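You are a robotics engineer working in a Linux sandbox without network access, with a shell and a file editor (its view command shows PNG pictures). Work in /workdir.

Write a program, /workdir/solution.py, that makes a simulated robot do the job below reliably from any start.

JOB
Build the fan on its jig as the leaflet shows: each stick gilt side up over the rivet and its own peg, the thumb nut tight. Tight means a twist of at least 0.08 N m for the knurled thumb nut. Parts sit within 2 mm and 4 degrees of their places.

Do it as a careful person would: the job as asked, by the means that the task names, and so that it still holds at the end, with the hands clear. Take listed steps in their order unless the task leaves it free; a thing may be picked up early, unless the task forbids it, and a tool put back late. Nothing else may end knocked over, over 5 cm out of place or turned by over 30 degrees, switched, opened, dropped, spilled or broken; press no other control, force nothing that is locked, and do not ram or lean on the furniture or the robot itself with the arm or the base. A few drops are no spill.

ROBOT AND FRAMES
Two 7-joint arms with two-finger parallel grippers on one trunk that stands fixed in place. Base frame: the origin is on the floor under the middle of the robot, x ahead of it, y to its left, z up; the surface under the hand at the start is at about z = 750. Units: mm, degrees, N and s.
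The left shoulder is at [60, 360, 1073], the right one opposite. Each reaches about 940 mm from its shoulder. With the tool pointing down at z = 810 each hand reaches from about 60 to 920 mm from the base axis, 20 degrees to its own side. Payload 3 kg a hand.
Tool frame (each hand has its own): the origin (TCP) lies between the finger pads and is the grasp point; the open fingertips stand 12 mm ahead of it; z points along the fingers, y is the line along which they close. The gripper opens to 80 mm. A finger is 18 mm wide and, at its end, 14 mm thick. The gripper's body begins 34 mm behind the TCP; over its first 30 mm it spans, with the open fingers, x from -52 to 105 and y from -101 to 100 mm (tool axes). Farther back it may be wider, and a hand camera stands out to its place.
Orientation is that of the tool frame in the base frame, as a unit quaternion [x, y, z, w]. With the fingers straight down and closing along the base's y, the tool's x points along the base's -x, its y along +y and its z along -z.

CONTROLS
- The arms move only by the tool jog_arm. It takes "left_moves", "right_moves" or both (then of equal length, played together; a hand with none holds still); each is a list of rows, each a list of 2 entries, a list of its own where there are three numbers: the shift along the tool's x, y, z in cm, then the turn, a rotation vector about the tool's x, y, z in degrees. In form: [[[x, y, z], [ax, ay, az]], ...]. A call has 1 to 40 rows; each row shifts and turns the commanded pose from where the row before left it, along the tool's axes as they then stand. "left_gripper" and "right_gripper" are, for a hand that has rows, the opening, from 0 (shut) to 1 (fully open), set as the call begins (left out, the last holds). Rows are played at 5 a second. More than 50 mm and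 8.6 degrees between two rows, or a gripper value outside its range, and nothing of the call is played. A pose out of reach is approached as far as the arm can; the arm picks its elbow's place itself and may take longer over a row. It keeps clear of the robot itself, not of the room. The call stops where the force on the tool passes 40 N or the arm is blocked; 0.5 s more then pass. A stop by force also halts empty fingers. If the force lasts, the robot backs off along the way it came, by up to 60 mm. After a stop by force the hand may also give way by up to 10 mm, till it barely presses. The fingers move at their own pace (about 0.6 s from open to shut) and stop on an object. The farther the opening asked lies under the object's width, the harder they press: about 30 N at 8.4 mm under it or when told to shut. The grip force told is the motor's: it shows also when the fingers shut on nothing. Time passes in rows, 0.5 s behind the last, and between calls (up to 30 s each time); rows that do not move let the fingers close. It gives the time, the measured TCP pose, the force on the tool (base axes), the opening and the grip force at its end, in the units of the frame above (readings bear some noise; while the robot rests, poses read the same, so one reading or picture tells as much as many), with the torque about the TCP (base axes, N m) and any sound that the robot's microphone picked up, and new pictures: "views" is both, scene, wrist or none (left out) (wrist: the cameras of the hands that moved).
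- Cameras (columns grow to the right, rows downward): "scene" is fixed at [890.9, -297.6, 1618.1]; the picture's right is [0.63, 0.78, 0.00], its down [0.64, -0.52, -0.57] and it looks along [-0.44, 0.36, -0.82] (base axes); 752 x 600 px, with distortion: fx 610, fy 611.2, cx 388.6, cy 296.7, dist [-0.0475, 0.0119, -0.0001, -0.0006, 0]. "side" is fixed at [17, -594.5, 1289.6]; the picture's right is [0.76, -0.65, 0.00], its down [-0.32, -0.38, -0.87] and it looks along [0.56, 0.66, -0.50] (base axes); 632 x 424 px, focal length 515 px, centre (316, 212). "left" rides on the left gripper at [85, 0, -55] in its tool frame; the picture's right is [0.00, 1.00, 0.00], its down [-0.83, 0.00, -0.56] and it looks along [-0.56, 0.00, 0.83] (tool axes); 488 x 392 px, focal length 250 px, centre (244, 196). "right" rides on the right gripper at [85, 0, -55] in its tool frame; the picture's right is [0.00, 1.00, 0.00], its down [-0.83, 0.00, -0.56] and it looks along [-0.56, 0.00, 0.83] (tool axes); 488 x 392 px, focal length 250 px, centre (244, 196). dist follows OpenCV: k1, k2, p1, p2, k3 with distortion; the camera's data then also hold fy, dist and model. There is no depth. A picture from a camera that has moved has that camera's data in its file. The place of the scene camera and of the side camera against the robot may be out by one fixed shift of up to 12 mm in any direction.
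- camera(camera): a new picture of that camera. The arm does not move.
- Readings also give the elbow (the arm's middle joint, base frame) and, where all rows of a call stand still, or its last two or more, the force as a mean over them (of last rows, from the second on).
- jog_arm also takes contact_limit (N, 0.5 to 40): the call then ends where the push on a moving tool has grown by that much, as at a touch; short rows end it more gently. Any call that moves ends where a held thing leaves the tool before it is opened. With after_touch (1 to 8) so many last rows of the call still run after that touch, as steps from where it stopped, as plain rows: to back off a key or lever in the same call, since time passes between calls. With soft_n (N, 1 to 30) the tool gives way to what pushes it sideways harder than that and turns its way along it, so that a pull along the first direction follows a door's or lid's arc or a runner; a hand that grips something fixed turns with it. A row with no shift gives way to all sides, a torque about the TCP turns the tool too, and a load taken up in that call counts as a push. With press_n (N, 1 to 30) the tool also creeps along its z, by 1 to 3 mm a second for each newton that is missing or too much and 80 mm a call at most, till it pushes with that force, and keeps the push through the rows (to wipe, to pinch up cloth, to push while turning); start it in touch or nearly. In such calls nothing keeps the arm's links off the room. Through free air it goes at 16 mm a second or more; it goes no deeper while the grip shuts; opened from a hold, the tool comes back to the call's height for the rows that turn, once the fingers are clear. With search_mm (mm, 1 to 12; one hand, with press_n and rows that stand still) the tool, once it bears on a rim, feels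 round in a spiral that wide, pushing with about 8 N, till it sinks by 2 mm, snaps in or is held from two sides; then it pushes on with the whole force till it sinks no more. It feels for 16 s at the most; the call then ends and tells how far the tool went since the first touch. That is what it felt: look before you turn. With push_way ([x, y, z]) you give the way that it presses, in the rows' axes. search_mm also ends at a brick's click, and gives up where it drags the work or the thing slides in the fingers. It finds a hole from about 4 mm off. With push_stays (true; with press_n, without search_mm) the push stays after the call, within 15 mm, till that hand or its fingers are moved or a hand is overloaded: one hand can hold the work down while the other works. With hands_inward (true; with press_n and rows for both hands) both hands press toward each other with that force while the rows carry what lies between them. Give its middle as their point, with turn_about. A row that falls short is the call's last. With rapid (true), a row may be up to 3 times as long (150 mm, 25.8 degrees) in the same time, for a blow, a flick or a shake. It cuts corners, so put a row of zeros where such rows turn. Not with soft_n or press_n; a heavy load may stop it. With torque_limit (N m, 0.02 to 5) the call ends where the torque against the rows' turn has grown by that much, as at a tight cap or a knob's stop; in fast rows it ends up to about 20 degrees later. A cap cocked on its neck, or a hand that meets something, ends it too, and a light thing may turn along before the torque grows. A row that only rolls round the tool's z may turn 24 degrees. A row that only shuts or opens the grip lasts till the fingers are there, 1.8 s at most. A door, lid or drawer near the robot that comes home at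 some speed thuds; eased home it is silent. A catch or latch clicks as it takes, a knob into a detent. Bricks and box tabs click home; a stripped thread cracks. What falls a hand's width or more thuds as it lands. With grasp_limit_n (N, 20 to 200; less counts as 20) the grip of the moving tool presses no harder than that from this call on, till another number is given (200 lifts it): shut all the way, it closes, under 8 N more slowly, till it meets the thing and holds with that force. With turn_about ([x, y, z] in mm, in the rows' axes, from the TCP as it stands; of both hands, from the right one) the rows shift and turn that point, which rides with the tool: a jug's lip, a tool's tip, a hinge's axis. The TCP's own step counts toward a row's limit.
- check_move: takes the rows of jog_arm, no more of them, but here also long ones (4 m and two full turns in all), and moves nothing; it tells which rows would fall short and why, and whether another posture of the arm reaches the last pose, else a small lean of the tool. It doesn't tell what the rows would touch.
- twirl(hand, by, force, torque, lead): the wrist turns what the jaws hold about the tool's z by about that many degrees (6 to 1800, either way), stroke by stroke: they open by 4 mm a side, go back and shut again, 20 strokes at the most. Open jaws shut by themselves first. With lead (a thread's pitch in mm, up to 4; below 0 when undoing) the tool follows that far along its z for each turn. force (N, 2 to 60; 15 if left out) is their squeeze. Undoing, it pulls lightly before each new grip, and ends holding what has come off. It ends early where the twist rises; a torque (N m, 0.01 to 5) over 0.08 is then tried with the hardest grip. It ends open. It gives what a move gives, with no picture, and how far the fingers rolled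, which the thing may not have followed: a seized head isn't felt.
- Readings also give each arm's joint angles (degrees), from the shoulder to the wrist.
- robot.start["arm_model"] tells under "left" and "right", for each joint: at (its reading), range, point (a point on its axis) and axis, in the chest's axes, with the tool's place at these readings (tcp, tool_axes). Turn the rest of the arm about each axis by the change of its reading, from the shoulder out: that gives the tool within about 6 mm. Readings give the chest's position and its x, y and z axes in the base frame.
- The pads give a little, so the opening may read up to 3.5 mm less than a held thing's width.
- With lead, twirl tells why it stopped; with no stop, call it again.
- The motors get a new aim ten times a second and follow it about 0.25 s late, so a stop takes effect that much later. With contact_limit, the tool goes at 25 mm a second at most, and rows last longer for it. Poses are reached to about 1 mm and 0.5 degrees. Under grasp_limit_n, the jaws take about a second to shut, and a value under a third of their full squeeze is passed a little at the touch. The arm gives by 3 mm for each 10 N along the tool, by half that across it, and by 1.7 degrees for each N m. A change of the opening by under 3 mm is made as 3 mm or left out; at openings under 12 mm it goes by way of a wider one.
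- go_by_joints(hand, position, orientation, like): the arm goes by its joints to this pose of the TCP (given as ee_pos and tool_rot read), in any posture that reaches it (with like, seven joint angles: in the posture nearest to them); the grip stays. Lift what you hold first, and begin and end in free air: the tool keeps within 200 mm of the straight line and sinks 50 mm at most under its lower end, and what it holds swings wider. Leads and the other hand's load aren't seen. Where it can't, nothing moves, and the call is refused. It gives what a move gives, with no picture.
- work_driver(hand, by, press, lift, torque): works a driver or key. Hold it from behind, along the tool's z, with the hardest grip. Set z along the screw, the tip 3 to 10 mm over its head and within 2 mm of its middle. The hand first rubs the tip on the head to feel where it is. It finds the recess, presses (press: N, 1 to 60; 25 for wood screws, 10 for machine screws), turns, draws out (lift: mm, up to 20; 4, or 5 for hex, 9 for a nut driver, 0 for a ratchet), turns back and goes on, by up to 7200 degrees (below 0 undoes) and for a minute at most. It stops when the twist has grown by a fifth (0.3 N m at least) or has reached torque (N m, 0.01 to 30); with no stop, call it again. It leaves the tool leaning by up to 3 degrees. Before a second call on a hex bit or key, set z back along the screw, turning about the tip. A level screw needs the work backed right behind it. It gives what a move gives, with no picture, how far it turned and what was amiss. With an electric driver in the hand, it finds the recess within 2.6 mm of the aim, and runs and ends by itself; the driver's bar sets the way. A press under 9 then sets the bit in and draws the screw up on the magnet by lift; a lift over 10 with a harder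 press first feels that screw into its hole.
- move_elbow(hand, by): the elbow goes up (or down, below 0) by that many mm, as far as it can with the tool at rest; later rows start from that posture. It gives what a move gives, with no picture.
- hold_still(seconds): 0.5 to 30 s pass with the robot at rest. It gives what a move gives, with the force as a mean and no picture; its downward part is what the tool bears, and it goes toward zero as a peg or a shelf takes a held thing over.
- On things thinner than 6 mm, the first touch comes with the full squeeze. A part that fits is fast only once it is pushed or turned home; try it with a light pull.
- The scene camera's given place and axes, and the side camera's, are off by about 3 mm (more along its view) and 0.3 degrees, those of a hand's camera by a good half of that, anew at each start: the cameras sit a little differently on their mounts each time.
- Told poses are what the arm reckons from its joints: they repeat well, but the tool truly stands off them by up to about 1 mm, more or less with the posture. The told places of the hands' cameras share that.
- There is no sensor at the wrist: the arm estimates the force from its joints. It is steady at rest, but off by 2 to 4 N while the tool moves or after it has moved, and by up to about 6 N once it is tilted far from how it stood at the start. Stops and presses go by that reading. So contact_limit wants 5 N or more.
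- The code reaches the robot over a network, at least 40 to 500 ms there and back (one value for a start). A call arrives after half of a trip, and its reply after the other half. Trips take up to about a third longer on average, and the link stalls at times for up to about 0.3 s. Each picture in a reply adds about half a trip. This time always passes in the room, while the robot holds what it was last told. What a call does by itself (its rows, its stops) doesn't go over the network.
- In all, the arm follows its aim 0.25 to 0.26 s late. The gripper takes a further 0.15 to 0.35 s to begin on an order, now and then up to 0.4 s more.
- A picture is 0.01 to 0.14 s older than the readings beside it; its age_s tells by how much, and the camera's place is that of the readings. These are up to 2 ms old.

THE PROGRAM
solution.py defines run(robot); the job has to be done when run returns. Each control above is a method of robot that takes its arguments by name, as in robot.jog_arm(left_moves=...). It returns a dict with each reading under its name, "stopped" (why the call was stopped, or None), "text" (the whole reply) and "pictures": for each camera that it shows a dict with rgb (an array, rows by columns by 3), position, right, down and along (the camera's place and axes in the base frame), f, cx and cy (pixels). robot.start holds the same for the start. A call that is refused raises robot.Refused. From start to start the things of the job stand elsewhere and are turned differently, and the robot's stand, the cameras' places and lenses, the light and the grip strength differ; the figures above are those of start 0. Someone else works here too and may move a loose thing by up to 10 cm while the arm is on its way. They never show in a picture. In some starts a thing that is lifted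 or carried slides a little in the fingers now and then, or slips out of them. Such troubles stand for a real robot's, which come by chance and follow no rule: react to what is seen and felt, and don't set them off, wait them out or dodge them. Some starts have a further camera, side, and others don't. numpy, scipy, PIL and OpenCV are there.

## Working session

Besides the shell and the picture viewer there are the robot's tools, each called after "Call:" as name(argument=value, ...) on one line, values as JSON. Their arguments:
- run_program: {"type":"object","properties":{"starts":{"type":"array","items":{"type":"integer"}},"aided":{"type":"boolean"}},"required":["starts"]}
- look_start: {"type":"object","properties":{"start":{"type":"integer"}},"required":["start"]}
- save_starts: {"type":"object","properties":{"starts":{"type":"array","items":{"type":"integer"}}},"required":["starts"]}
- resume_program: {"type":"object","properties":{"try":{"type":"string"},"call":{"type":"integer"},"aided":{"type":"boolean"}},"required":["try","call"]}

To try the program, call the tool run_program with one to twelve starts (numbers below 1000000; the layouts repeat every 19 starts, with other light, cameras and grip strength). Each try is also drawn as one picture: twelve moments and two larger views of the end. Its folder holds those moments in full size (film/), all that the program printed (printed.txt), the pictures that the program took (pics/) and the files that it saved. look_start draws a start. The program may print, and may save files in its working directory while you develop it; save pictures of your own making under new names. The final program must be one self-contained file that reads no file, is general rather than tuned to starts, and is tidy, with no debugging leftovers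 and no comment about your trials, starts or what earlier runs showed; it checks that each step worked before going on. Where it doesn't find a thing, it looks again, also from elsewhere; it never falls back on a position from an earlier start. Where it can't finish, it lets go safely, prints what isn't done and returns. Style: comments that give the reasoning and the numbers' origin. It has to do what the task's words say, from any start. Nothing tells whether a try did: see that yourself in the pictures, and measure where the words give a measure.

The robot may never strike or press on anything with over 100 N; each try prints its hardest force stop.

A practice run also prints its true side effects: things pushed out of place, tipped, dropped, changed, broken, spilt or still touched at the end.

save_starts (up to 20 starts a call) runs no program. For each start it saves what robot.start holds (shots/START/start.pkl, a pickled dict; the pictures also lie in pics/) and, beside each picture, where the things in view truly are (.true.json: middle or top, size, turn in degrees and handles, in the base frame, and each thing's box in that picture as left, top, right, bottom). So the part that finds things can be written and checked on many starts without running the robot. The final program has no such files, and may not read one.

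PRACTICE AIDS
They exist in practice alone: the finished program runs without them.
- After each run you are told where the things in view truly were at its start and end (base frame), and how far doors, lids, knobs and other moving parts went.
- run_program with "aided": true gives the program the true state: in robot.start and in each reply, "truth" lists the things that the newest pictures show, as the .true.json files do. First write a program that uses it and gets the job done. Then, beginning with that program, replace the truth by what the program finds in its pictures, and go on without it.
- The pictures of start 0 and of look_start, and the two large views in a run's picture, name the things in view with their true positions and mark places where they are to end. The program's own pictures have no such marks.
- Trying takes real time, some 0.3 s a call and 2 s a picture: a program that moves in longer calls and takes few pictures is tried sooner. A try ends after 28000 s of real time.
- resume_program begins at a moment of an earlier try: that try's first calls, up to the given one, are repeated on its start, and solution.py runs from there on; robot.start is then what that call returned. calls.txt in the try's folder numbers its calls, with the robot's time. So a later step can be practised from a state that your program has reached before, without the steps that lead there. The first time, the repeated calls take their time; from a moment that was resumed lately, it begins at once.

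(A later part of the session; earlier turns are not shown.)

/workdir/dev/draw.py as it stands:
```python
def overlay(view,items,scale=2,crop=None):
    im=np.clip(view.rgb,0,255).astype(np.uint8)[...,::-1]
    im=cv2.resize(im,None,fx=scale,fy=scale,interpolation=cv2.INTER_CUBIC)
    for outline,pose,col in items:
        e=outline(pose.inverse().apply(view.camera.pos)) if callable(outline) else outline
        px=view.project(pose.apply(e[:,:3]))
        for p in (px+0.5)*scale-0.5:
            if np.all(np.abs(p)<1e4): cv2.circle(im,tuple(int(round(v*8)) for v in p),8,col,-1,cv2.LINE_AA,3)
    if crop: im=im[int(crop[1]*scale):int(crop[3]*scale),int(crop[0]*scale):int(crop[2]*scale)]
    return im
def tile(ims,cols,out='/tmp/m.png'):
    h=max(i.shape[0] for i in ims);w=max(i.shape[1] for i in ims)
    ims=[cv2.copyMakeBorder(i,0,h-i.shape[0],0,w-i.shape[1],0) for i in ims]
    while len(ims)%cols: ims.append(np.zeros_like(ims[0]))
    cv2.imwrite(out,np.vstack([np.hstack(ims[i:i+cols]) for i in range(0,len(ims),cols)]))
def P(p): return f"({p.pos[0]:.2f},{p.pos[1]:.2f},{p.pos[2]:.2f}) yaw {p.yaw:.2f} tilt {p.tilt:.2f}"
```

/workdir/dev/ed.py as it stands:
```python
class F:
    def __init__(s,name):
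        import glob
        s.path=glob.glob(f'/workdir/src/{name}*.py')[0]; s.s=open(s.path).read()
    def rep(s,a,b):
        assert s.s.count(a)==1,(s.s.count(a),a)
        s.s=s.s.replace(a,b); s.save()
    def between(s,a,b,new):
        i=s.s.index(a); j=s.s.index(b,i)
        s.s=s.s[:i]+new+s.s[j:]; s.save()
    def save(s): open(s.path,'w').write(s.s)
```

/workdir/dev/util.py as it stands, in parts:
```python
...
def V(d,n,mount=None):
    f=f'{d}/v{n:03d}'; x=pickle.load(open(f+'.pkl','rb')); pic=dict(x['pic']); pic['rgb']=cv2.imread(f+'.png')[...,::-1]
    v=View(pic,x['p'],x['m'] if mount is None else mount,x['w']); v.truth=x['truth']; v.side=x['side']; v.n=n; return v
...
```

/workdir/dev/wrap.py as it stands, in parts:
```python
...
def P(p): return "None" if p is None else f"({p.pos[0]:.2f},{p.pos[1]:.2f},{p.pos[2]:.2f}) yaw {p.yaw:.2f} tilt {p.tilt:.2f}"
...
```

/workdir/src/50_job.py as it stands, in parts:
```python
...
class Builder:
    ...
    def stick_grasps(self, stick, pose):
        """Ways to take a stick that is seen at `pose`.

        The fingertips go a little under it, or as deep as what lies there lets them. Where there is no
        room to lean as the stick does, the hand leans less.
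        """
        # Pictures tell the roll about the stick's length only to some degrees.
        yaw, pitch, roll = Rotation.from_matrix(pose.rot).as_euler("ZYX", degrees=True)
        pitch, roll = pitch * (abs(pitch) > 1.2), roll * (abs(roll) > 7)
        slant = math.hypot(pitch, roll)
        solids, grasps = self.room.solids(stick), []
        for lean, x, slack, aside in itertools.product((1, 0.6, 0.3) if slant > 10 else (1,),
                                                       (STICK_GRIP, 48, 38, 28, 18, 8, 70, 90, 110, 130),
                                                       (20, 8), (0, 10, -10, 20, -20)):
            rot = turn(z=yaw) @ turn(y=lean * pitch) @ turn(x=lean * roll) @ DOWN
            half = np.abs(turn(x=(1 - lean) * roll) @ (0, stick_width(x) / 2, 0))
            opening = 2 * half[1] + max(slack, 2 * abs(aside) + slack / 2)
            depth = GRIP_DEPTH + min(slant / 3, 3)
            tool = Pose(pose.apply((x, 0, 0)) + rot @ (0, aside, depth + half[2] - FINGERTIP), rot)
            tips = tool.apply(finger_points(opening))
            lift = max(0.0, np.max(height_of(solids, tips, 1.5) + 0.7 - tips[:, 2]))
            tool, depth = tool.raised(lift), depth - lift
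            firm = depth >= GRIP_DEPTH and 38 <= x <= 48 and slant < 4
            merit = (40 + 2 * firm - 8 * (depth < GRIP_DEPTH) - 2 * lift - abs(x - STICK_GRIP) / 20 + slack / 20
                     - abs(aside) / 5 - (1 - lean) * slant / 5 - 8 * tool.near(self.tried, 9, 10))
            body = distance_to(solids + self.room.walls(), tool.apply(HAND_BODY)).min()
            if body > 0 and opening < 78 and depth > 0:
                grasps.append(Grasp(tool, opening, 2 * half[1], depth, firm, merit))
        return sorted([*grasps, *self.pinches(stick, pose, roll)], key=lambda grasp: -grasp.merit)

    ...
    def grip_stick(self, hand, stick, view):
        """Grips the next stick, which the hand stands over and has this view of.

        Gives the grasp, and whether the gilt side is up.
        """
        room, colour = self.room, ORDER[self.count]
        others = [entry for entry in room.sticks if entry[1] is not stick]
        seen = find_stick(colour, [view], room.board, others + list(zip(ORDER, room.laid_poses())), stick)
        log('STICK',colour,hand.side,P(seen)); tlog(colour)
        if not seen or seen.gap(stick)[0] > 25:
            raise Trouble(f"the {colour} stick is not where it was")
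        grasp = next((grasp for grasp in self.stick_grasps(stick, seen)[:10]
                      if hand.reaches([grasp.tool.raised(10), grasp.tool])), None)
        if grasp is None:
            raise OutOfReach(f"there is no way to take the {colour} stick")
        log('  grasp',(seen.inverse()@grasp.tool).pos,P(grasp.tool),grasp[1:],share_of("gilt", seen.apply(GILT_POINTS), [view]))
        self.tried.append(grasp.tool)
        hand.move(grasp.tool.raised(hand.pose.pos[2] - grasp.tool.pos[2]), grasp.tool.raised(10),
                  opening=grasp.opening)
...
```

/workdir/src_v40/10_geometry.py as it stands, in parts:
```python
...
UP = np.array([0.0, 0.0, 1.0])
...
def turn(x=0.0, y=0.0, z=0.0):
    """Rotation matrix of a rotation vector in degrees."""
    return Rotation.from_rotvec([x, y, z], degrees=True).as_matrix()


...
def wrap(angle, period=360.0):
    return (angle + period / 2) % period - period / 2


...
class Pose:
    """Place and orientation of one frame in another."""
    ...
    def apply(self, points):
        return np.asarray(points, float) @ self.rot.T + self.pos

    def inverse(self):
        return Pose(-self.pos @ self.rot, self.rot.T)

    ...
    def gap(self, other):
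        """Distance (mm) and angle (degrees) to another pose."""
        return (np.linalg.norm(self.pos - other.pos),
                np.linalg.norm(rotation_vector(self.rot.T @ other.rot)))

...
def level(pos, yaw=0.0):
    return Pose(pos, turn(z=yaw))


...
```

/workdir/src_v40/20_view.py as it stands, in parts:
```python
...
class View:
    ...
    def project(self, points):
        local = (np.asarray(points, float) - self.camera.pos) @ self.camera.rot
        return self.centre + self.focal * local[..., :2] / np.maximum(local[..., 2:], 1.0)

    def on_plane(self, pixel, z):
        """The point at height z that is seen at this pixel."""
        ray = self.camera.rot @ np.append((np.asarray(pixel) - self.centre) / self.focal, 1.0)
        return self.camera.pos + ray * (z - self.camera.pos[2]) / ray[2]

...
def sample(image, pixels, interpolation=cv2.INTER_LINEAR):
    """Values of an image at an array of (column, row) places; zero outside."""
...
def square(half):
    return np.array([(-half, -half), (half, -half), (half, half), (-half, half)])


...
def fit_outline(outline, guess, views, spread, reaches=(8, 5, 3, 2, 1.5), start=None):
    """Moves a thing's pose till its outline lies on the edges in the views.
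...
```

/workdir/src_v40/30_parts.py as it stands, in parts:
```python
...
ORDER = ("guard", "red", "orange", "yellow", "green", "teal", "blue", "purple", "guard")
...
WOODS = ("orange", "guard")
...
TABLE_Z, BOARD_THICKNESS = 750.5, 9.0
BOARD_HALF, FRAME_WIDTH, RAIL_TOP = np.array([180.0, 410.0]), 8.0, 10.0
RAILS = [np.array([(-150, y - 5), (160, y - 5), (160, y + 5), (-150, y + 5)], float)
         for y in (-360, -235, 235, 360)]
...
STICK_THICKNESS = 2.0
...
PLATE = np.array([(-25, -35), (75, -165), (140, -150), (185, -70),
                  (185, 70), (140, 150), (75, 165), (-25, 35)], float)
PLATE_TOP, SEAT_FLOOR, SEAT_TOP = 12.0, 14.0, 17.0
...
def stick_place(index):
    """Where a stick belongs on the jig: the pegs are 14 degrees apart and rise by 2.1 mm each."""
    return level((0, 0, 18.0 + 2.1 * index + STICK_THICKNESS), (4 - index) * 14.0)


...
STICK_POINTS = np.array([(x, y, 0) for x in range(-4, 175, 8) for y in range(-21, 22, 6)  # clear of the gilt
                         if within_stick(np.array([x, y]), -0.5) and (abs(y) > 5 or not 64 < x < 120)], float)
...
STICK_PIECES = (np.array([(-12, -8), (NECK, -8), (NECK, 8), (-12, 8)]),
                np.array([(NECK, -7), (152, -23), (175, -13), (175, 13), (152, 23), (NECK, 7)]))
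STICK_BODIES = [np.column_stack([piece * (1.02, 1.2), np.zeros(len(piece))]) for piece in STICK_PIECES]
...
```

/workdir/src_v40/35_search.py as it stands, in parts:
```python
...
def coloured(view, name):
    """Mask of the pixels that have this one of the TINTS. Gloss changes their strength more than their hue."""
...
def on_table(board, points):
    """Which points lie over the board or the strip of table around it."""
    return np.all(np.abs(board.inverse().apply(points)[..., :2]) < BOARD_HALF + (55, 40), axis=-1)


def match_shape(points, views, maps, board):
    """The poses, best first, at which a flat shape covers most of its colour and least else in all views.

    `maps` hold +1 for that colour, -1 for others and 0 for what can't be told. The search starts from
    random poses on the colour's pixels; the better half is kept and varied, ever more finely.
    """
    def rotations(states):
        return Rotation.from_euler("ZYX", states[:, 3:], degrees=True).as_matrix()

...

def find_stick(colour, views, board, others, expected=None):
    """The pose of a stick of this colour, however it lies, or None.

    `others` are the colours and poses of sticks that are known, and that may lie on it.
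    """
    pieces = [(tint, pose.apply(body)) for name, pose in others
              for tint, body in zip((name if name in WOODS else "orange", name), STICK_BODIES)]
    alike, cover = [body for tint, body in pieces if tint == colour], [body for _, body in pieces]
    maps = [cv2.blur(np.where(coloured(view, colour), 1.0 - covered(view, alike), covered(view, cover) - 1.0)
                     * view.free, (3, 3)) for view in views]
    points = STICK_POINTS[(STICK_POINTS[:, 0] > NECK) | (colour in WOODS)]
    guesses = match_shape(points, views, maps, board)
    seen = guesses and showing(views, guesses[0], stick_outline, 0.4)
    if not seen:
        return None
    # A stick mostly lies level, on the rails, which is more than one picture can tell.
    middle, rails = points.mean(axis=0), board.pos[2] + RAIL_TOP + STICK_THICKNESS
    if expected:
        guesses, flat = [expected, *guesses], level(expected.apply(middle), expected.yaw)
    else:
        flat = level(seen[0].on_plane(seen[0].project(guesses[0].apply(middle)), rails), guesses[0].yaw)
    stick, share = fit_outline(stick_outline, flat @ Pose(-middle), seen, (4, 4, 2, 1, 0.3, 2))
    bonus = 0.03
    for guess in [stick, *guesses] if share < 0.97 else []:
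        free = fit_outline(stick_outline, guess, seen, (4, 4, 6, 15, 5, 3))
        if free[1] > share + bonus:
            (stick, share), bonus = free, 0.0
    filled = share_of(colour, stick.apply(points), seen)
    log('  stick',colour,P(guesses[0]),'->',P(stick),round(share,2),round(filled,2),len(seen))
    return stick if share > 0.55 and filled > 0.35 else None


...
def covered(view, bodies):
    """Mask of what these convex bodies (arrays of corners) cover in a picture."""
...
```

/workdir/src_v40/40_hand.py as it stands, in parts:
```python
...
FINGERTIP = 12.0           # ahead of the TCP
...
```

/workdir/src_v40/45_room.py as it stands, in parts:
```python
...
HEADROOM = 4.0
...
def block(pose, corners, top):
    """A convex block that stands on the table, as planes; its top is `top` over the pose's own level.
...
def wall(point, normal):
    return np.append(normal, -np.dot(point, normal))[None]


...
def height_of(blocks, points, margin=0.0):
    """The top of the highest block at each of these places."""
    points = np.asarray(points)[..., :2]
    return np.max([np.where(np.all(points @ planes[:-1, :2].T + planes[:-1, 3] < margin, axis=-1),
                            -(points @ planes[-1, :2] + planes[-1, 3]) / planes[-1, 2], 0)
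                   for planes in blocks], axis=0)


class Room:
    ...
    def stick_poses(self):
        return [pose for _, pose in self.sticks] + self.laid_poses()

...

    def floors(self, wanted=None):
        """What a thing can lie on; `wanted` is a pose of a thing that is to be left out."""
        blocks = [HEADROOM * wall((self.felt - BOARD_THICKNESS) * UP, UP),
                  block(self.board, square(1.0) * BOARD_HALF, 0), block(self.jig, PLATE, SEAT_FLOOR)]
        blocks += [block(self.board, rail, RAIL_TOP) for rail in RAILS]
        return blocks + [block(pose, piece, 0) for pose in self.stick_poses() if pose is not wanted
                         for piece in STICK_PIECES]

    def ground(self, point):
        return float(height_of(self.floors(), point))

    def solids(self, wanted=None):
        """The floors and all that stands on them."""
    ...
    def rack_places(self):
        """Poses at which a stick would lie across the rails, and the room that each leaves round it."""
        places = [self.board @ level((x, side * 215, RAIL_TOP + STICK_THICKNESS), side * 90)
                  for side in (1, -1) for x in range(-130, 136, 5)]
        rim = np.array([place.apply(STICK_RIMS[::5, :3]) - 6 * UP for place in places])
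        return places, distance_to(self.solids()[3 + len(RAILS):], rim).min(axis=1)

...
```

View /tmp/m.png

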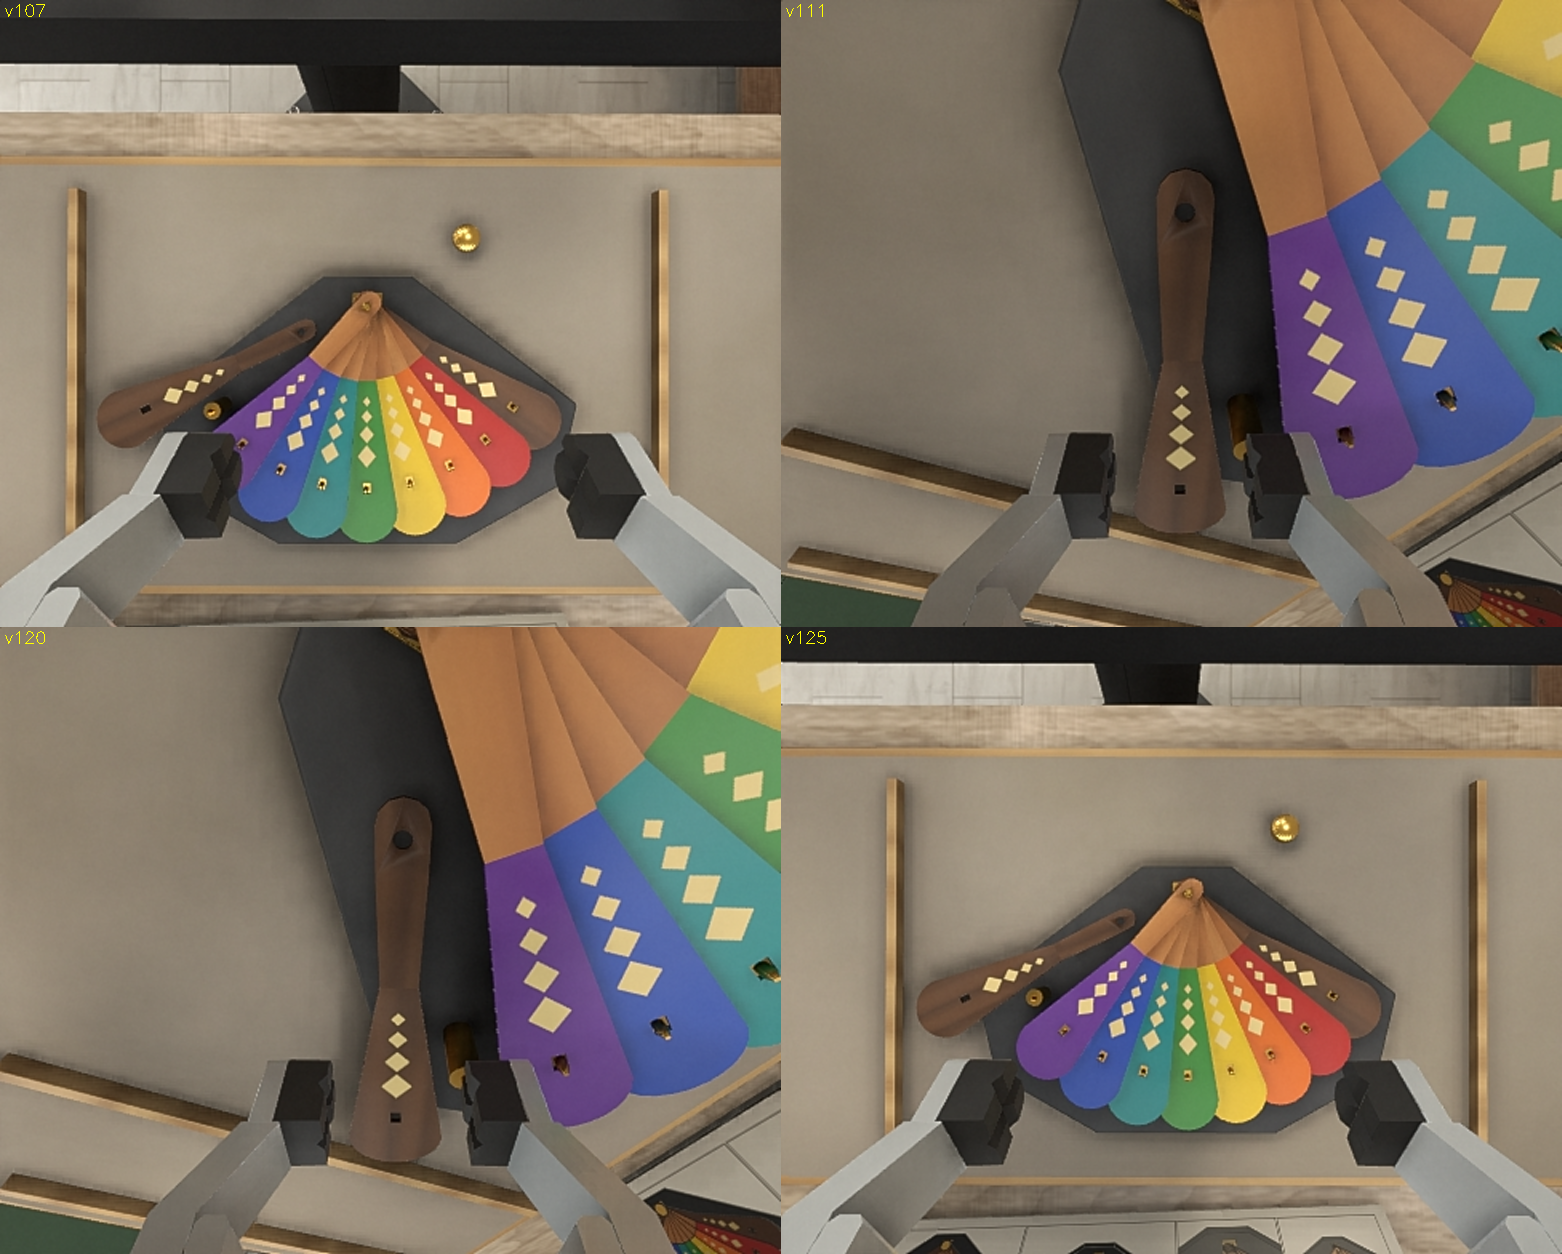

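```bash
cd /workdir; cat dev/util.py; cat > /tmp/t.py <<'EOF'
exec(open('/workdir/dev/util.py').read())
def log(*a): print(*a)
d='runs/043_start62'
board=level((467.7,50,758.9),-0.1); jig=level((413,50.4,760.3),-0.2)
laid=[jig@stick_place(i) for i in range(8)]
ims=[]
for n in (111,120):
    v=V(d,n)
    exp=Pose((431.03,-1.98,774.77),turn(z=-63.47))
    colour='guard'; others=list(zip(ORDER,laid))
    pieces = [(tint, pose.apply(body)) for name, pose in others for tint, body in zip((name if name in WOODS else "orange", name), STICK_BODIES)]
    alike, cover = [body for tint, body in pieces if tint == colour], [body for _, body in pieces]
    m=cv2.blur(np.where(coloured(v, colour), 1.0 - covered(v, alike), covered(v, cover) - 1.0)* v.free, (3, 3))
    g=match_shape(STICK_POINTS,[v],[m],board)
    print([P(x) for x in g])
    ims.append(np.dstack([((m+1)*127).astype(np.uint8)]*3))
    px=v.project(exp.apply([(30,0,0),(150,12,0)])).astype(int); print([v.tint[b,a] for a,b in px])
cv2.imwrite('/tmp/m.png',np.hstack(ims))
EOF
python3 /tmp/t.py; grep -B8 "STICK yellow left None" runs/043_start62/log.txt | cut -c1-200
```

```text
import pickle,glob,sys,os
import numpy as np
np.set_printoptions(suppress=True,linewidth=170,precision=2)
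src=''.join(open(f).read() for f in sorted(glob.glob(''+os.environ.get("SRC","/workdir/src")+'/*.py')))
exec(compile(src,'src','exec'),globals())
def old(f,mount=CAMERA_PLACE):
    d=pickle.load(open(f,'rb'));return View(d['pic'],d['p'],mount,d['w'])
exec(open('/workdir/dev/draw.py').read(),globals())
def V(d,n,mount=None):
    f=f'{d}/v{n:03d}'; x=pickle.load(open(f+'.pkl','rb')); pic=dict(x['pic']); pic['rgb']=cv2.imread(f+'.png')[...,::-1]
    v=View(pic,x['p'],x['m'] if mount is None else mount,x['w']); v.truth=x['truth']; v.side=x['side']; v.n=n; return v
def R(n): return sorted(glob.glob(f'/workdir/runs/{n:03d}_*'))
def survey(d,ns=(('r',(1,2)),('l',(3,4,5,6)))):
    out=[]
    for side,k in ns:
        m=camera_mount([V(d,n) for n in k])
        out+=[V(d,n,m if m is not None else CAMERA_PLACE) for n in k]
    return out
def truths(vs,name):
    o={}
    for v in vs:
        for t in v.truth or []:
            if name in t['name']: o[(t['name'],tuple(t['centre']))]=t
    return list(o.values())
['(349.55,102.16,871.72) yaw -23.34 tilt 33.55', '(398.84,170.75,831.78) yaw -60.36 tilt 38.41', '(415.06,167.64,841.35) yaw -70.02 tilt 70.11']
[array([ 0.2 , -0.09], dtype=float32), array([ 0.18, -0.08], dtype=float32)]
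['(422.20,171.84,858.24) yaw -70.89 tilt 31.27', '(379.49,129.29,874.86) yaw -34.05 tilt 51.26', '(413.32,187.15,825.83) yaw -65.61 tilt 35.72']
[array([ 0.21, -0.08], dtype=float32), array([ 0.16, -0.08], dtype=float32)]
    l t=628.8 [524.  404.9 823.6] h 89.7 sw [-15.03  -0.12] w 1.7 gf 33.5 f [0.4 1.2 0. ] q [ 14  16 -11 147  54   2  40] 
    l t=630.6 [524.3 405.1 814.2] h 89.7 sw [-15.03  -0.12] w 1.7 gf 32.6 f [0.  0.7 0.5] q [ 11  18  -7 146  58   1  37] 
    l t=632.7 [524.3 405.2 814.2] h 89.7 sw [-15.03  -0.12] w 15.8 gf 0.0 f [0.  0.7 0.5] q [ 11  18  -7 146  58   1  37] 
    l t=634.3 [523.9 405.4 853.6] h 89.7 sw [-15.11  -0.04] w 15.8 gf 0.1 f [-0.7  0.   0.2] q [ 24  11 -23 150  40   6  52] 
    l t=637.3 [509.3 309.  828.4] h 90.2 sw [0.08 0.08] w 33.6 gf 0.0 f [-0.4 -0.3  0.4] q [ 45  16 -35 146  23  23  80] 
    l t=638.2 [509.3 308.9 828.5] h 90.2 sw [0.08 0.08] w 33.6 gf 0.1 f [-0.4 -0.2  0.4] q [ 45  16 -35 146  23  23  80] 
  look v010
  stick yellow (508.13,265.12,770.80) yaw 89.88 tilt 0.00 -> (526.30,271.95,731.58) yaw 97.03 tilt 12.96 0.53 0.92 1
STICK yellow left None
```

View /tmp/m.png

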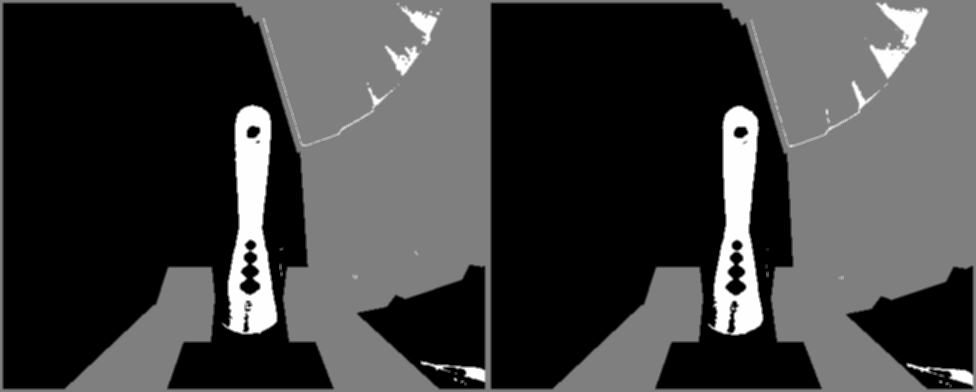

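```bash
cd /workdir; cat > /tmp/e.py <<'EOF'
exec(open('/workdir/dev/ed.py').read())
f=F('35')
f.between('def match_shape(','def find_stick(','''def match_shape(points, views, maps, board, expected=None):
    """The poses, best first, at which a flat shape covers most of its colour and least else in all views.

    `maps` hold +1 for that colour, -1 for others and 0 for what can't be told. The search starts from
    random poses round the expected one, or else on the colour's pixels; the best are kept and varied,
    ever more finely.
    """
    def rotations(states):
        return Rotation.from_euler("ZYX", states[:, 3:], degrees=True).as_matrix()

    def merits(states):
        rots, total = rotations(states), -np.abs(states[:, 4:]).sum(axis=1) / 2000
        places = states[:, None, :3] + (points - middle) @ rots.transpose(0, 2, 1)
        for view, image in zip(views, maps):
            depths = np.maximum((places - view.camera.pos) @ view.camera.rot[:, 2], 70)
            height = np.abs(np.sum(rots[:, :, 2] * (view.camera.pos - states[:, :3]), axis=1))
            areas = height[:, None] * 330 ** 2 / depths ** 3  # in the picture; 1 in a survey
            total += np.mean(areas * sample(image, view.project(places)), axis=1)
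        possible = on_table(board, states[:, :3]) & (np.abs(states[:, 2] - board.pos[2] - 25) < 40)
        if expected:
            possible &= np.all(np.abs(states - centre) < 3 * spread, axis=1)
        return np.where(possible, total, -np.inf)

    middle, chance = points.mean(axis=0), np.random.default_rng(0)
    if expected:
        centre = np.append(expected.apply(middle), Rotation.from_matrix(expected.rot).as_euler("ZYX", degrees=True))
        spread = np.array([15, 15, 4, 10, 4, 12])
        states = chance.normal(centre, spread, (3000, 6))
    else:
        seeds = [view.on_plane(pixel, board.pos[2] + chance.uniform(0, 45))
                 for view, image in zip(views, maps) for pixel in np.argwhere(image > 0.8)[::8, ::-1]]
        seeds = [seed for seed in seeds if on_table(board, seed)]
        if not seeds:
            return []
        states = np.column_stack([chance.choice(seeds, 6000), chance.normal(0, (1000, 12, 30), (6000, 3))])
    for count, scale in zip((160, 80, 40, 20, 10, 6, 4, 3), 0.7 ** np.arange(8)):
        states = states[np.argsort(-merits(states))[:count]]
        varied = states + scale * chance.normal(0, (6, 6, 6, 12, 8, 20), (2400 // count, count, 6))
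        varied[0] = states
        states = varied[merits(varied.reshape(-1, 6)).reshape(-1, count).argmax(axis=0), np.arange(count)]
    states = states[np.argsort(-merits(states))]
    states[:, 5] = wrap(states[:, 5], 180)  # the shape is the same on both faces
    return [Pose(state[:3], rot) @ Pose(-middle) for state, rot in zip(states, rotations(states))]


''')
f.rep("guesses = match_shape(points, views, maps, board)","guesses = match_shape(points, views, maps, board, expected)")
f.rep('''    middle, rails = points.mean(axis=0), board.pos[2] + RAIL_TOP + STICK_THICKNESS
    if expected:
        guesses, flat = [expected, *guesses], level(expected.apply(middle), expected.yaw)
    else:
        flat = level(seen[0].on_plane(seen[0].project(guesses[0].apply(middle)), rails), guesses[0].yaw)
    stick, share = fit_outline(stick_outline, flat @ Pose(-middle), seen, (4, 4, 2, 1, 0.3, 2))
    bonus = 0.03
    for guess in [stick, *guesses] if share < 0.97 else []:
''','''    middle = points.mean(axis=0)
    height = expected.apply(middle)[2] if expected else board.pos[2] + RAIL_TOP + STICK_THICKNESS
    flat = level(seen[0].on_plane(seen[0].project(guesses[0].apply(middle)), height), guesses[0].yaw)
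    stick, share = fit_outline(stick_outline, flat @ Pose(-middle), seen, (4, 4, 2, 1, 0.3, 2))
    bonus = 0.03
    for guess in filter(None, [stick, expected, *guesses]) if share < 0.97 else []:
''')
EOF
cp -r src src_v43; python3 /tmp/e.py
cat > dev/t6.py <<'EOF'
# close views of sticks from the logs, with a perturbed expectation
exec(open('/workdir/dev/util.py').read())
import re,time
def log(*a): pass
num=r'(-?[\d.]+)'
pose_re=rf'\({num},{num},{num}\) yaw {num} tilt {num}'
rng=np.random.default_rng(1)
PERT=float(sys.argv[1]); bad=0; tot=0; errs=[]
for d in sys.argv[2:]:
    d='/workdir/runs/'+d
    n=None; count=3 if '043' in d or '042' in d else 0; sv={}
    lines=open(d+'/log.txt').read().split('\n')
    for i,l in enumerate(lines):
        m=re.match(r'  look v(\d+)',l)
        if m: n=int(m[1])
        m=re.match(rf'SURVEY {pose_re} {pose_re}',l)
        if m: g=list(map(float,m.groups())); board=level(g[:3],g[3]); jig=level(g[5:8],g[8])
        m=re.match(r'LAID (\d+)',l)
        if m and not lines[i+2].startswith('TROUBLE') and not lines[i+1].startswith('TROUBLE'): count=int(m[1])+1
        m=re.match(r'STICK (\w+) \w+ (.*)',l)
        if m:
            colour=m[1]; v=V(d,n)
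            tr=[t for t in v.truth if colour in t['name'] and 'stick' in t['name']]
            tr=min(tr,key=lambda t:np.linalg.norm(np.array(t['centre'][:2])-v.tool.apply((-37,0,0))[:2])) if tr else None
            if tr is None or tr['tilt']>170: continue
            if tr['tilt']>5: continue
            true=level(np.array(tr['centre'],float)+(0,0,1.5),tr['yaw'])@Pose((-81.5,0,0))
            exp=true@level((*rng.normal(0,PERT,2),0),rng.normal(0,PERT/2.5))
            t0=time.time()
            s=find_stick(colour,[v],board,list(zip(ORDER,[jig@stick_place(k) for k in range(count)])),exp)
            tot+=1
            if s is None: print(d[-11:],n,colour,'None',(true.inverse()@exp).pos); bad+=1; continue
            e=(true.inverse()@s).apply((44,0,0))-(44,0,0); errs.append([*e,s.tilt])
            if np.abs(e).max()>2.0 or abs(s.tilt-tr['tilt'])>3: print(d[-11:],n,colour,e,round(s.tilt,1),tr['tilt'],(true.inverse()@exp).pos); bad+=1
print(bad,'of',tot,'mean',np.mean(errs,0),'sd',np.std(errs,0),round(time.time()-t0,1))
EOF
(SRC=/workdir/src_v43 python3 dev/t6.py 1 043_start62 040_start49 037_start64 037_start73 033_start50 > /tmp/a1; SRC=/workdir/src_v43 python3 dev/t6.py 12 043_start62 040_start49 037_start64 037_start73 033_start50 > /tmp/a2) & 
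python3 dev/t6.py 1 043_start62 040_start49 037_start64 037_start73 033_start50 > /tmp/b1;  python3 dev/t6.py 12 043_start62 040_start49 037_start64 037_start73 033_start50 > /tmp/b2; wait; tail -n 12 /tmp/a1 /tmp/b1 /tmp/a2 /tmp/b2
```

```text
==> /tmp/a1 <==
043_start62 111 guard None [-0.07 -0.94  0.  ]
043_start62 120 guard None [0.1  0.04 0.  ]
2 of 60 mean [-0.15 -0.01  0.1   0.55] sd [0.51 0.39 0.45 0.76] 0.2

==> /tmp/b1 <==
043_start62 98 purple [0.5  1.05 2.38] 2.6 2 [-0.51 -1.65  0.  ]
1 of 60 mean [-0.12  0.02  0.13  0.58] sd [0.53 0.41 0.51 0.82] 0.2

==> /tmp/a2 <==
043_start62 111 guard None [ -0.86 -11.34   0.  ]
043_start62 120 guard None [1.15 0.43 0.  ]
040_start49 24 orange [-2.78  0.24  2.96] 1.1 0 [ 10.55 -12.86   0.  ]
040_start49 35 orange [-2.5   0.33  2.42] 1.0 0 [ -0.24 -14.98   0.  ]
040_start49 94 purple None [  2.32 -19.57   0.  ]
037_start73 24 orange [-4.93  0.62  3.89] 1.4 0 [ 7.4  30.57  0.  ]
033_start50 13 guard [-4.1   0.01  2.27] 8.7 0 [ 6.14 -5.05  0.  ]
033_start50 24 orange [-4.35  0.36  3.58] 1.3 0 [10.   -7.09  0.  ]
033_start50 40 orange [-5.14 -0.38  4.76] 1.6 0 [-14.11   1.92   0.  ]
033_start50 48 orange [-2.96  0.07  2.74] 1.0 0 [-0.02 10.79  0.  ]
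033_start50 56 green None [ 7.96 23.67  0.  ]
16 of 60 mean [-0.71 -0.05  0.58  0.67] sd [1.38 0.37 1.16 1.18] 0.4

==> /tmp/b2 <==
043_start62 70 teal None [-3.31 15.53  0.  ]
043_start62 98 purple [0.5  1.05 2.38] 2.6 2 [ -6.17 -19.78   0.  ]
040_start49 94 purple [ -5.22  -1.11 -12.11] 5.8 5 [  2.32 -19.57   0.  ]
3 of 60 mean [-0.22 -0.   -0.07  0.54] sd [0.84 0.44 1.64 0.8 ] 0.2
```

```bash
cd /workdir; cat > /tmp/e.py <<'EOF'
exec(open('/workdir/dev/ed.py').read())
f=F('50')
f.rep("        if not seen or seen.gap(stick)[0] > 25:\n","        if not seen:\n")
f.rep('''            tool = Pose(pose.apply((x, 0, 0)) + rot @ (0, aside, depth + half[2] - FINGERTIP), rot)
''','''            middle = pose.apply((x, 0, 0))
            middle[2] = max(middle[2], height_of(self.room.fittings(), middle) + STICK_THICKNESS)
            tool = Pose(middle + rot @ (0, aside, depth + half[2] - FINGERTIP), rot)
''')
f=F('45')
f.between('''    def floors(self, wanted=None):''','''    def ground(''','''    def fittings(self):
        """The table, the board, the jig's plate and the rails."""
        return [HEADROOM * wall((self.felt - BOARD_THICKNESS) * UP, UP),
                block(self.board, square(1.0) * BOARD_HALF, 0), block(self.jig, PLATE, SEAT_FLOOR),
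                *(block(self.board, rail, RAIL_TOP) for rail in RAILS)]

    def floors(self, wanted=None):
        """What a thing can lie on; `wanted` is a pose of a thing that is to be left out."""
        return self.fittings() + [block(pose, piece, 0) for pose in self.stick_poses() if pose is not wanted
                                  for piece in STICK_PIECES]

''')
f.rep("self.solids()[3 + len(RAILS):]","self.solids()[len(self.fittings()):]")
f=F('50')
f.rep("        solids, grasps = self.room.solids(stick), []\n","        solids, fittings, grasps = self.room.solids(stick), self.room.fittings(), []\n")
f.rep("height_of(self.room.fittings(), middle)","height_of(fittings, middle)")
EOF
python3 /tmp/e.py; cat dev/t2.py
```

```text
exec(open('/workdir/dev/util.py').read())
import re,time
def surveys(d):
    """numbers of the six views before each SURVEY line, count laid"""
    looks=[];out=[];laid=0
    for l in open(d+'/log.txt'):
        m=re.match(r'    [lr] t=\S+ \[\s*\S+\s+\S+\s+(\S+)\s*\]',l)
        if m: z=float(m[1].rstrip(']'))
        m=re.match(r'  look v(\d+)',l)
        if m and z>980: looks.append(int(m[1]))
        m=re.match(r'LAID (\d).* ([\d.]+)$',l)
        if m and float(m[2])>0.7: laid=int(m[1])+1
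        if l.startswith('SURVEY'): out.append((looks[-6:],laid))
    return out
def load(d,ns):
    vs=[V(d,n) for n in ns]
    if np.allclose(vs[0].camera.pos,vs[0].tool.apply(CAMERA_PLACE)):
        vs=survey(d,(('r',ns[:2]),('l',ns[2:])))
    return vs
def check(d,ns,laid,verbose=False):
    global LOG
    LOG=[]
    vs=load(d,ns); t0=time.time()
    board=find_board(vs); places=[stick_place(i) for i in range(laid)]
    jig=find_jig(vs,board,places)
    st=find_sticks(vs,board,[jig@p for p in places]); dt=time.time()-t0
    bad=[]
    for c,p in st:
        mid=p.apply((81.5,0,-1)); ts=truths(vs,c)
        if not ts: continue
        t=min(ts,key=lambda t:np.linalg.norm(np.array(t['centre'])-mid))
        e=mid-t['centre']
        if verbose or np.abs(e).max()>3 or abs(wrap(p.yaw-t['yaw']))>2 or abs(p.tilt-t['tilt'])>4 or t['tilt']>3: bad.append(f"{c} err {e} yaw {p.yaw:.0f}/{t['yaw']} tilt {p.tilt:.0f}/{t['tilt']} "+' '.join(str(l[-3:]) for l in LOG if l[1]==c))
    miss=list((collections.Counter(ORDER[laid:])-collections.Counter(c for c,_ in st)).elements())
    print(d[-12:],ns[0],laid,f'{dt:.0f}s','min',[min([l[k] for l in LOG] or [0]) for k in (-3,-2)],'MISS' if miss else '',miss or '',[l for l in LOG if l[1] in miss] or '',*['\n      '+b for b in bad],flush=True)
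    return vs,st
LOG=[]
def log(*a): LOG.append([float(x) if isinstance(x,np.floating) else x for x in a])
if __name__=='__main__':
    for pat in sys.argv[1:]:
        for d in sorted(glob.glob('/workdir/runs/'+pat)):
            if os.path.exists(d+'/log.txt'):
                for ns,laid in surveys(d):
                    if len(ns)==6:
                        try: check(d,ns,laid)
                        except Exception as e: print(d,ns,'EXC',repr(e))
```

```bash
cd /workdir; export OMP_NUM_THREADS=1 OPENBLAS_NUM_THREADS=1; (timeout 560 python3 dev/t2.py '043*' '040_start49' > /tmp/a1 2>&1) & timeout 560 python3 dev/t2.py '039*' '038*' '037*' '036*' '035*' > /tmp/b1 2>&1; wait; cut -c1-170 /tmp/a1 /tmp/b1
```

```text
/043_start62 1 0 11s min [0.67, 0.58]    
      yellow err [-0.58 -0.18  0.62] yaw 16/16.0 tilt 37/35 [0.93, 0.99, 4] 
      guard err [-0.2   0.52 -0.22] yaw 57/56.0 tilt 7/0 [0.96, 0.99, 2] [0.67, 0.58, 4]
/043_start62 11 0 10s min [0.62, 0.58]    
      red err [ 0.04 -0.46  0.44] yaw 42/42.0 tilt 8/0 [0.67, 0.82, 4]
/043_start62 20 0 10s min [0.65, 0.44]    
      red err [-0.02 -0.16  0.82] yaw 42/42.0 tilt 20/0 [0.82, 0.81, 2] 
      yellow err [ 0.01 -0.97  2.41] yaw 20/20.0 tilt 16/14 [0.95, 0.98, 2] 
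      orange err [-0.4  -0.04  3.22] yaw 28/28.0 tilt 8/0 [0.65, 0.44, 2] 
      guard err [-0.39 -0.01 -0.36] yaw 57/56.0 tilt 9/0 [0.98, 0.99, 2] [0.71, 0.61, 4]
/043_start62 37 4 7s min [0.85, 0.96]    
      green err [-0.07 -0.19 -0.57] yaw -18/-18.0 tilt 53/52 [0.94, 0.96, 4]
/043_start62 47 4 6s min [0.9, 0.97]   
/043_start62 62 5 5s min [0.96, 0.95]    
      teal err [0.19 0.39 0.57] yaw -1/-1.0 tilt 5/4 [0.99, 0.95, 2]
/043_start62 77 6 5s min [0.94, 0.98]   
/043_start62 90 7 4s min [0.95, 0.98]   
/043_start62 103 8 3s min [0.9, 0.94]   
/043_start62 112 8 3s min [0.95, 0.91]   
/043_start62 121 8 3s min [0.83, 0.95]   
/043_start62 129 8 3s min [0.94, 0.97]   
/040_start49 1 0 11s min [0.72, 0.82]    
      guard err [-0.29 -1.87  2.42] yaw 90/90.0 tilt 8/0 [0.96, 0.98, 4] [0.75, 0.98, 4]
/040_start49 25 2 9s min [0.65, 0.85]    
      orange err [-0.8  -0.02  0.66] yaw 78/78.0 tilt 6/6 [0.99, 0.85, 4]
/040_start49 44 4 7s min [0.65, 0.95]   
/040_start49 57 5 5s min [0.68, 0.96]    
      teal err [-1.24  0.    1.11] yaw 73/73.0 tilt 6/6 [0.98, 0.96, 4]
/040_start49 75 6 4s min [0.75, 0.94]    
      blue err [-2.05 -0.46  0.56] yaw -26/-26.0 tilt 18/16 [0.94, 0.98, 2]
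/040_start49 86 7 4s min [0.74, 0.96]    
      purple err [-1.51 -0.39 -0.49] yaw -39/-38.0 tilt 6/5 [0.98, 0.99, 2]
/040_start49 99 8 3s min [0.7, 0.91]    
      guard err [-0.5  -0.62  1.79] yaw -79/-79.0 tilt 7/7 [0.7, 0.91, 4]
/039_start59 1 0 10s min [0.88, 0.89]    
      guard err [-1.02 -0.74  1.54] yaw 90/90.0 tilt 4/0 [0.93, 0.98, 2] [0.88, 0.92, 4]
/039_start59 20 0 10s min [0.89, 0.88]   
/039_start59 36 0 10s min [0.77, 0.83]    
      guard err [-1.05 -0.96 -0.03] yaw 47/47.0 tilt 4/175 [0.77, 0.88, 4] [0.93, 0.99, 4]
/039_start59 49 0 10s min [0.92, 0.92]   
/039_start59 63 0 10s min [0.92, 0.89]   
/039_start59 77 0 10s min [0.92, 0.89]   
/039_start59 94 1 9s min [0.84, 0.89]    
      red err [-0.5  -1.54  1.07] yaw -90/-90.0 tilt 0/180 [0.84, 0.99, 4]
/039_start59 103 1 9s min [0.82, 0.92]    
      red err [-0.72 -0.42  0.63] yaw -90/-90.0 tilt 1/180 [0.82, 0.98, 2]
/039_start64 1 0 9s min [0.93, 0.87]    
      guard err [-1.14 -0.98  9.75] yaw -90/-90.0 tilt 5/0 [1.0, 0.91, 3] [0.93, 0.95, 3]
/039_start64 25 0 10s min [0.95, 0.84]    
      guard err [-0.53 -1.88 -0.23] yaw 90/90.0 tilt 4/0 [0.96, 0.97, 4] [0.95, 0.96, 4]
/038_start59 1 0 9s min [0.84, 0.89]   
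/038_start59 3 0 9s min [0.84, 0.9]    
      red err [-0.85 -2.62  3.13] yaw -90/-90.0 tilt 0/0 [1.0, 0.99, 2] 
      green err [-0.82 -2.35  3.12] yaw -90/-90.0 tilt 2/0 [0.99, 0.98, 2] 
      blue err [-0.84 -2.97  3.79] yaw -90/-90.0 tilt 2/0 [1.0, 0.99, 2] 
      guard err [-0.96 -2.75  3.45] yaw -90/-90.0 tilt 2/0 [0.94, 0.98, 2] [0.84, 0.9, 3]
/038_start59 31 1 9s min [0.89, 0.88]   
/038_start59 33 2 8s min [0.94, 0.88]   
/038_start59 35 2 8s min [0.93, 0.86]   
/038_start59 45 2 7s min [0.92, 0.98] MISS ['orange', 'teal', 'purple'] 
/038_start59 51 2 7s min [0.92, 0.98] MISS ['orange', 'teal', 'purple'] 
/038_start59 57 2 7s min [0.64, 0.42] MISS ['teal', 'purple']  
      orange err [ 205.55 -455.13   34.95] yaw -111/90.0 tilt 86/0 [0.64, 0.42, 2]
/038_start59 63 2 7s min [0.66, 0.51] MISS ['teal', 'purple']  
      orange err [ 214.7  -434.77   15.72] yaw -119/90.0 tilt 79/0 [0.66, 0.51, 2]
/038_start59 69 2 7s min [0.53, 0.03] MISS ['orange', 'teal', 'purple'] [['  stick', 'orange', '(521.41,37.78,808.15) yaw -179.10 tilt 47.59', '->', '(793.34,23.79,808.83
/038_start62 1 0 11s min [0.71, 0.86]   
/038_start62 13 0 11s min [0.84, 0.85]   
/038_start62 43 2 8s min [0.85, 0.97]    
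      orange err [0.44 0.01 2.36] yaw 30/30.0 tilt 16/16 [0.95, 0.99, 2]
/038_start62 54 3 7s min [0.72, 0.98]    
      yellow err [-1.03 -0.3   0.6 ] yaw -34/-34.0 tilt 21/161 [0.72, 0.99, 4]
/038_start62 64 3 7s min [0.73, 0.97]    
      yellow err [-0.94 -0.49  0.73] yaw -34/-34.0 tilt 21/161 [0.73, 0.98, 4]
/038_start62 73 3 8s min [0.69, 0.98]    
      yellow err [-1.   -0.21  0.38] yaw -34/-34.0 tilt 22/161 [0.69, 0.99, 4]
/038_start62 83 3 8s min [0.72, 0.97]    
      yellow err [-0.88 -0.41  0.33] yaw -34/-34.0 tilt 21/161 [0.72, 0.99, 4]
/038_start62 92 3 8s min [0.7, 0.97]    
      yellow err [-0.87 -0.71  1.27] yaw -34/-34.0 tilt 21/161 [0.7, 0.98, 4]
/038_start62 103 3 8s min [0.72, 0.97]    
      yellow err [-0.91 -0.04  0.26] yaw -34/-34.0 tilt 21/161 [0.72, 1.0, 4]
/038_start62 112 3 8s min [0.8, 0.99]    
      yellow err [-0.76 -0.33  0.64] yaw -34/-34.0 tilt 21/161 [0.8, 0.99, 4]
/037_start64 1 0 9s min [0.95, 0.88]   
/037_start73 1 0 9s min [0.87, 0.89]    
      guard err [-1.41 -1.21  5.05] yaw -89/-90.0 tilt 3/0 [0.98, 0.92, 4] [0.87, 0.95, 4] 
      guard err [-1.8  -1.33  1.5 ] yaw 90/90.0 tilt 5/0 [0.98, 0.92, 4] [0.87, 0.95, 4]
s/036_start1 1 0 9s min [0.9, 0.89]   
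/035_start45 1 0 9s min [0.92, 0.88]   
/035_start45 13 0 10s min [0.94, 0.85]    
      guard err [-1.27 -0.84  1.97] yaw 91/91.0 tilt 4/0 [0.96, 0.99, 3] [0.94, 0.95, 4]
/035_start45 24 0 9s min [0.97, 0.9]   
/035_start45 36 0 9s min [0.96, 0.87]   
/035_start45 48 0 9s min [0.97, 0.84]   
/035_start45 67 0 9s min [0.96, 0.87]   
/035_start45 78 0 9s min [0.95, 0.86]   
/035_start45 89 0 9s min [0.97, 0.87]   
/035_start45 100 0 9s min [0.95, 0.84]   
/035_start45 111 0 9s min [0.95, 0.85]   
/035_start45 122 0 9s min [0.96, 0.88]   
/035_start45 133 0 9s min [0.96, 0.85]   
/035_start54 1 0 9s min [0.95, 0.88]    
      guard err [-2.74  0.12  9.93] yaw -91/-90.0 tilt 8/0 [1.0, 0.91, 3] [0.95, 0.96, 3]
/035_start54 13 0 9s min [0.95, 0.84]   
/035_start54 29 0 9s min [0.96, 0.8]    
      guard err [-0.26 -0.09  0.81] yaw -46/-46.0 tilt 29/28 [0.96, 0.97, 2] [0.97, 0.8, 4]
/035_start54 44 1 9s min [0.99, 0.82]    
      guard err [-0.25 -0.08  0.68] yaw -46/-46.0 tilt 29/28 [0.99, 0.82, 4]
/035_start54 53 1 8s min [0.97, 0.76]    
      guard err [-0.28 -0.16  0.69] yaw -46/-46.0 tilt 30/28 [0.97, 0.76, 4]
/035_start54 63 1 8s min [0.98, 0.75]    
      guard err [-0.29  0.12  0.73] yaw -46/-46.0 tilt 28/28 [0.98, 0.75, 4]
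/035_start54 72 1 8s min [0.99, 0.79]    
      guard err [-0.16  0.11  1.01] yaw -46/-46.0 tilt 29/28 [0.99, 0.79, 4]
/035_start54 82 1 8s min [0.99, 0.83]    
      guard err [-0.17  0.07  0.84] yaw -46/-46.0 tilt 28/28 [0.99, 0.83, 3]
/035_start54 95 2 8s min [0.89, 0.84]    
      guard err [-0.19  0.05  0.65] yaw -45/-45.0 tilt 28/28 [0.98, 0.84, 4]
/035_start54 106 2 8s min [0.9, 0.81]    
      guard err [-0.07  0.36  0.5 ] yaw -45/-45.0 tilt 29/28 [0.98, 0.81, 4]
/035_start54 116 3 7s min [0.98, 0.81]    
      guard err [0.02 0.25 0.91] yaw -45/-45.0 tilt 28/28 [0.98, 0.81, 4]
/035_start54 128 3 7s min [0.88, 0.73]    
      yellow err [-1.04 -0.79 -1.33] yaw 104/104.0 tilt 14/13 [0.88, 1.0, 4] 
      guard err [-0.21 -0.03  0.77] yaw -44/-44.0 tilt 26/25 [0.95, 0.73, 4]
/035_start54 140 3 7s min [0.94, 0.79]    
      yellow err [-1.13 -0.85 -1.41] yaw 104/104.0 tilt 16/13 [0.94, 0.99, 4] 
      guard err [-0.4  -0.04  0.77] yaw -44/-44.0 tilt 23/25 [0.96, 0.79, 4]
/035_start54 149 3 7s min [0.86, 0.78]    
      yellow err [-0.6  -0.25 -0.37] yaw 104/104.0 tilt 14/13 [0.86, 0.99, 4] 
      guard err [-0.46  0.01  0.68] yaw -44/-44.0 tilt 25/25 [0.94, 0.78, 4]
/035_start54 160 3 7s min [0.91, 0.92]    
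      yellow err [-1.61 -1.21 -0.34] yaw 104/104.0 tilt 10/4 [0.91, 0.99, 4] 
      guard err [-0.61 -0.35  0.54] yaw -42/-42.0 tilt 15/17 [0.97, 0.92, 3]
/035_start54 169 3 7s min [0.92, 0.92]    
      yellow err [-1.16  0.39  0.63] yaw 104/104.0 tilt 6/4 [0.92, 0.99, 4] 
      guard err [-0.73 -0.15  0.43] yaw -42/-42.0 tilt 15/17 [0.95, 0.92, 4]
/035_start54 179 3 7s min [0.9, 0.79]    
      yellow err [-1.6  -0.29 -1.09] yaw 104/104.0 tilt 3/4 [0.9, 0.99, 4] 
      guard err [-0.6 -0.3  0.3] yaw -42/-42.0 tilt 16/17 [0.94, 0.79, 4]
/035_start54 189 4 6s min [0.97, 0.89]    
      green err [-1.21 -1.59 -0.53] yaw -37/-37.0 tilt 12/10 [0.99, 0.99, 3] 
      guard err [-0.78 -0.06  0.26] yaw -42/-42.0 tilt 14/17 [0.97, 0.89, 4]
/035_start54 202 5 5s min [0.9, 0.61]    
      teal err [-0.26  0.53  1.15] yaw 83/83.0 tilt 31/29 [0.99, 0.94, 2] 
      guard err [-0.68  0.49  0.  ] yaw -42/-42.0 tilt 13/17 [0.9, 0.61, 4]
/035_start54 214 5 5s min [0.91, 0.57]    
      teal err [-0.53  0.15  0.52] yaw 83/83.0 tilt 31/29 [0.91, 0.97, 4] 
      guard err [-0.55  0.35  0.03] yaw -42/-42.0 tilt 14/17 [0.91, 0.57, 4]
/035_start54 223 5 5s min [0.87, 0.52]    
      teal err [-0.26  0.46  1.37] yaw 83/83.0 tilt 31/29 [0.99, 0.96, 4] 
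      guard err [-0.51  0.38  0.39] yaw -42/-42.0 tilt 15/17 [0.87, 0.52, 4]
/035_start54 234 5 5s min [0.9, 0.58]    
      teal err [-0.41 -0.48  0.14] yaw 81/81.0 tilt 27/25 [0.99, 0.98, 4] 
      guard err [-0.13  0.1   0.12] yaw -43/-43.0 tilt 16/17 [0.9, 0.58, 4]
```

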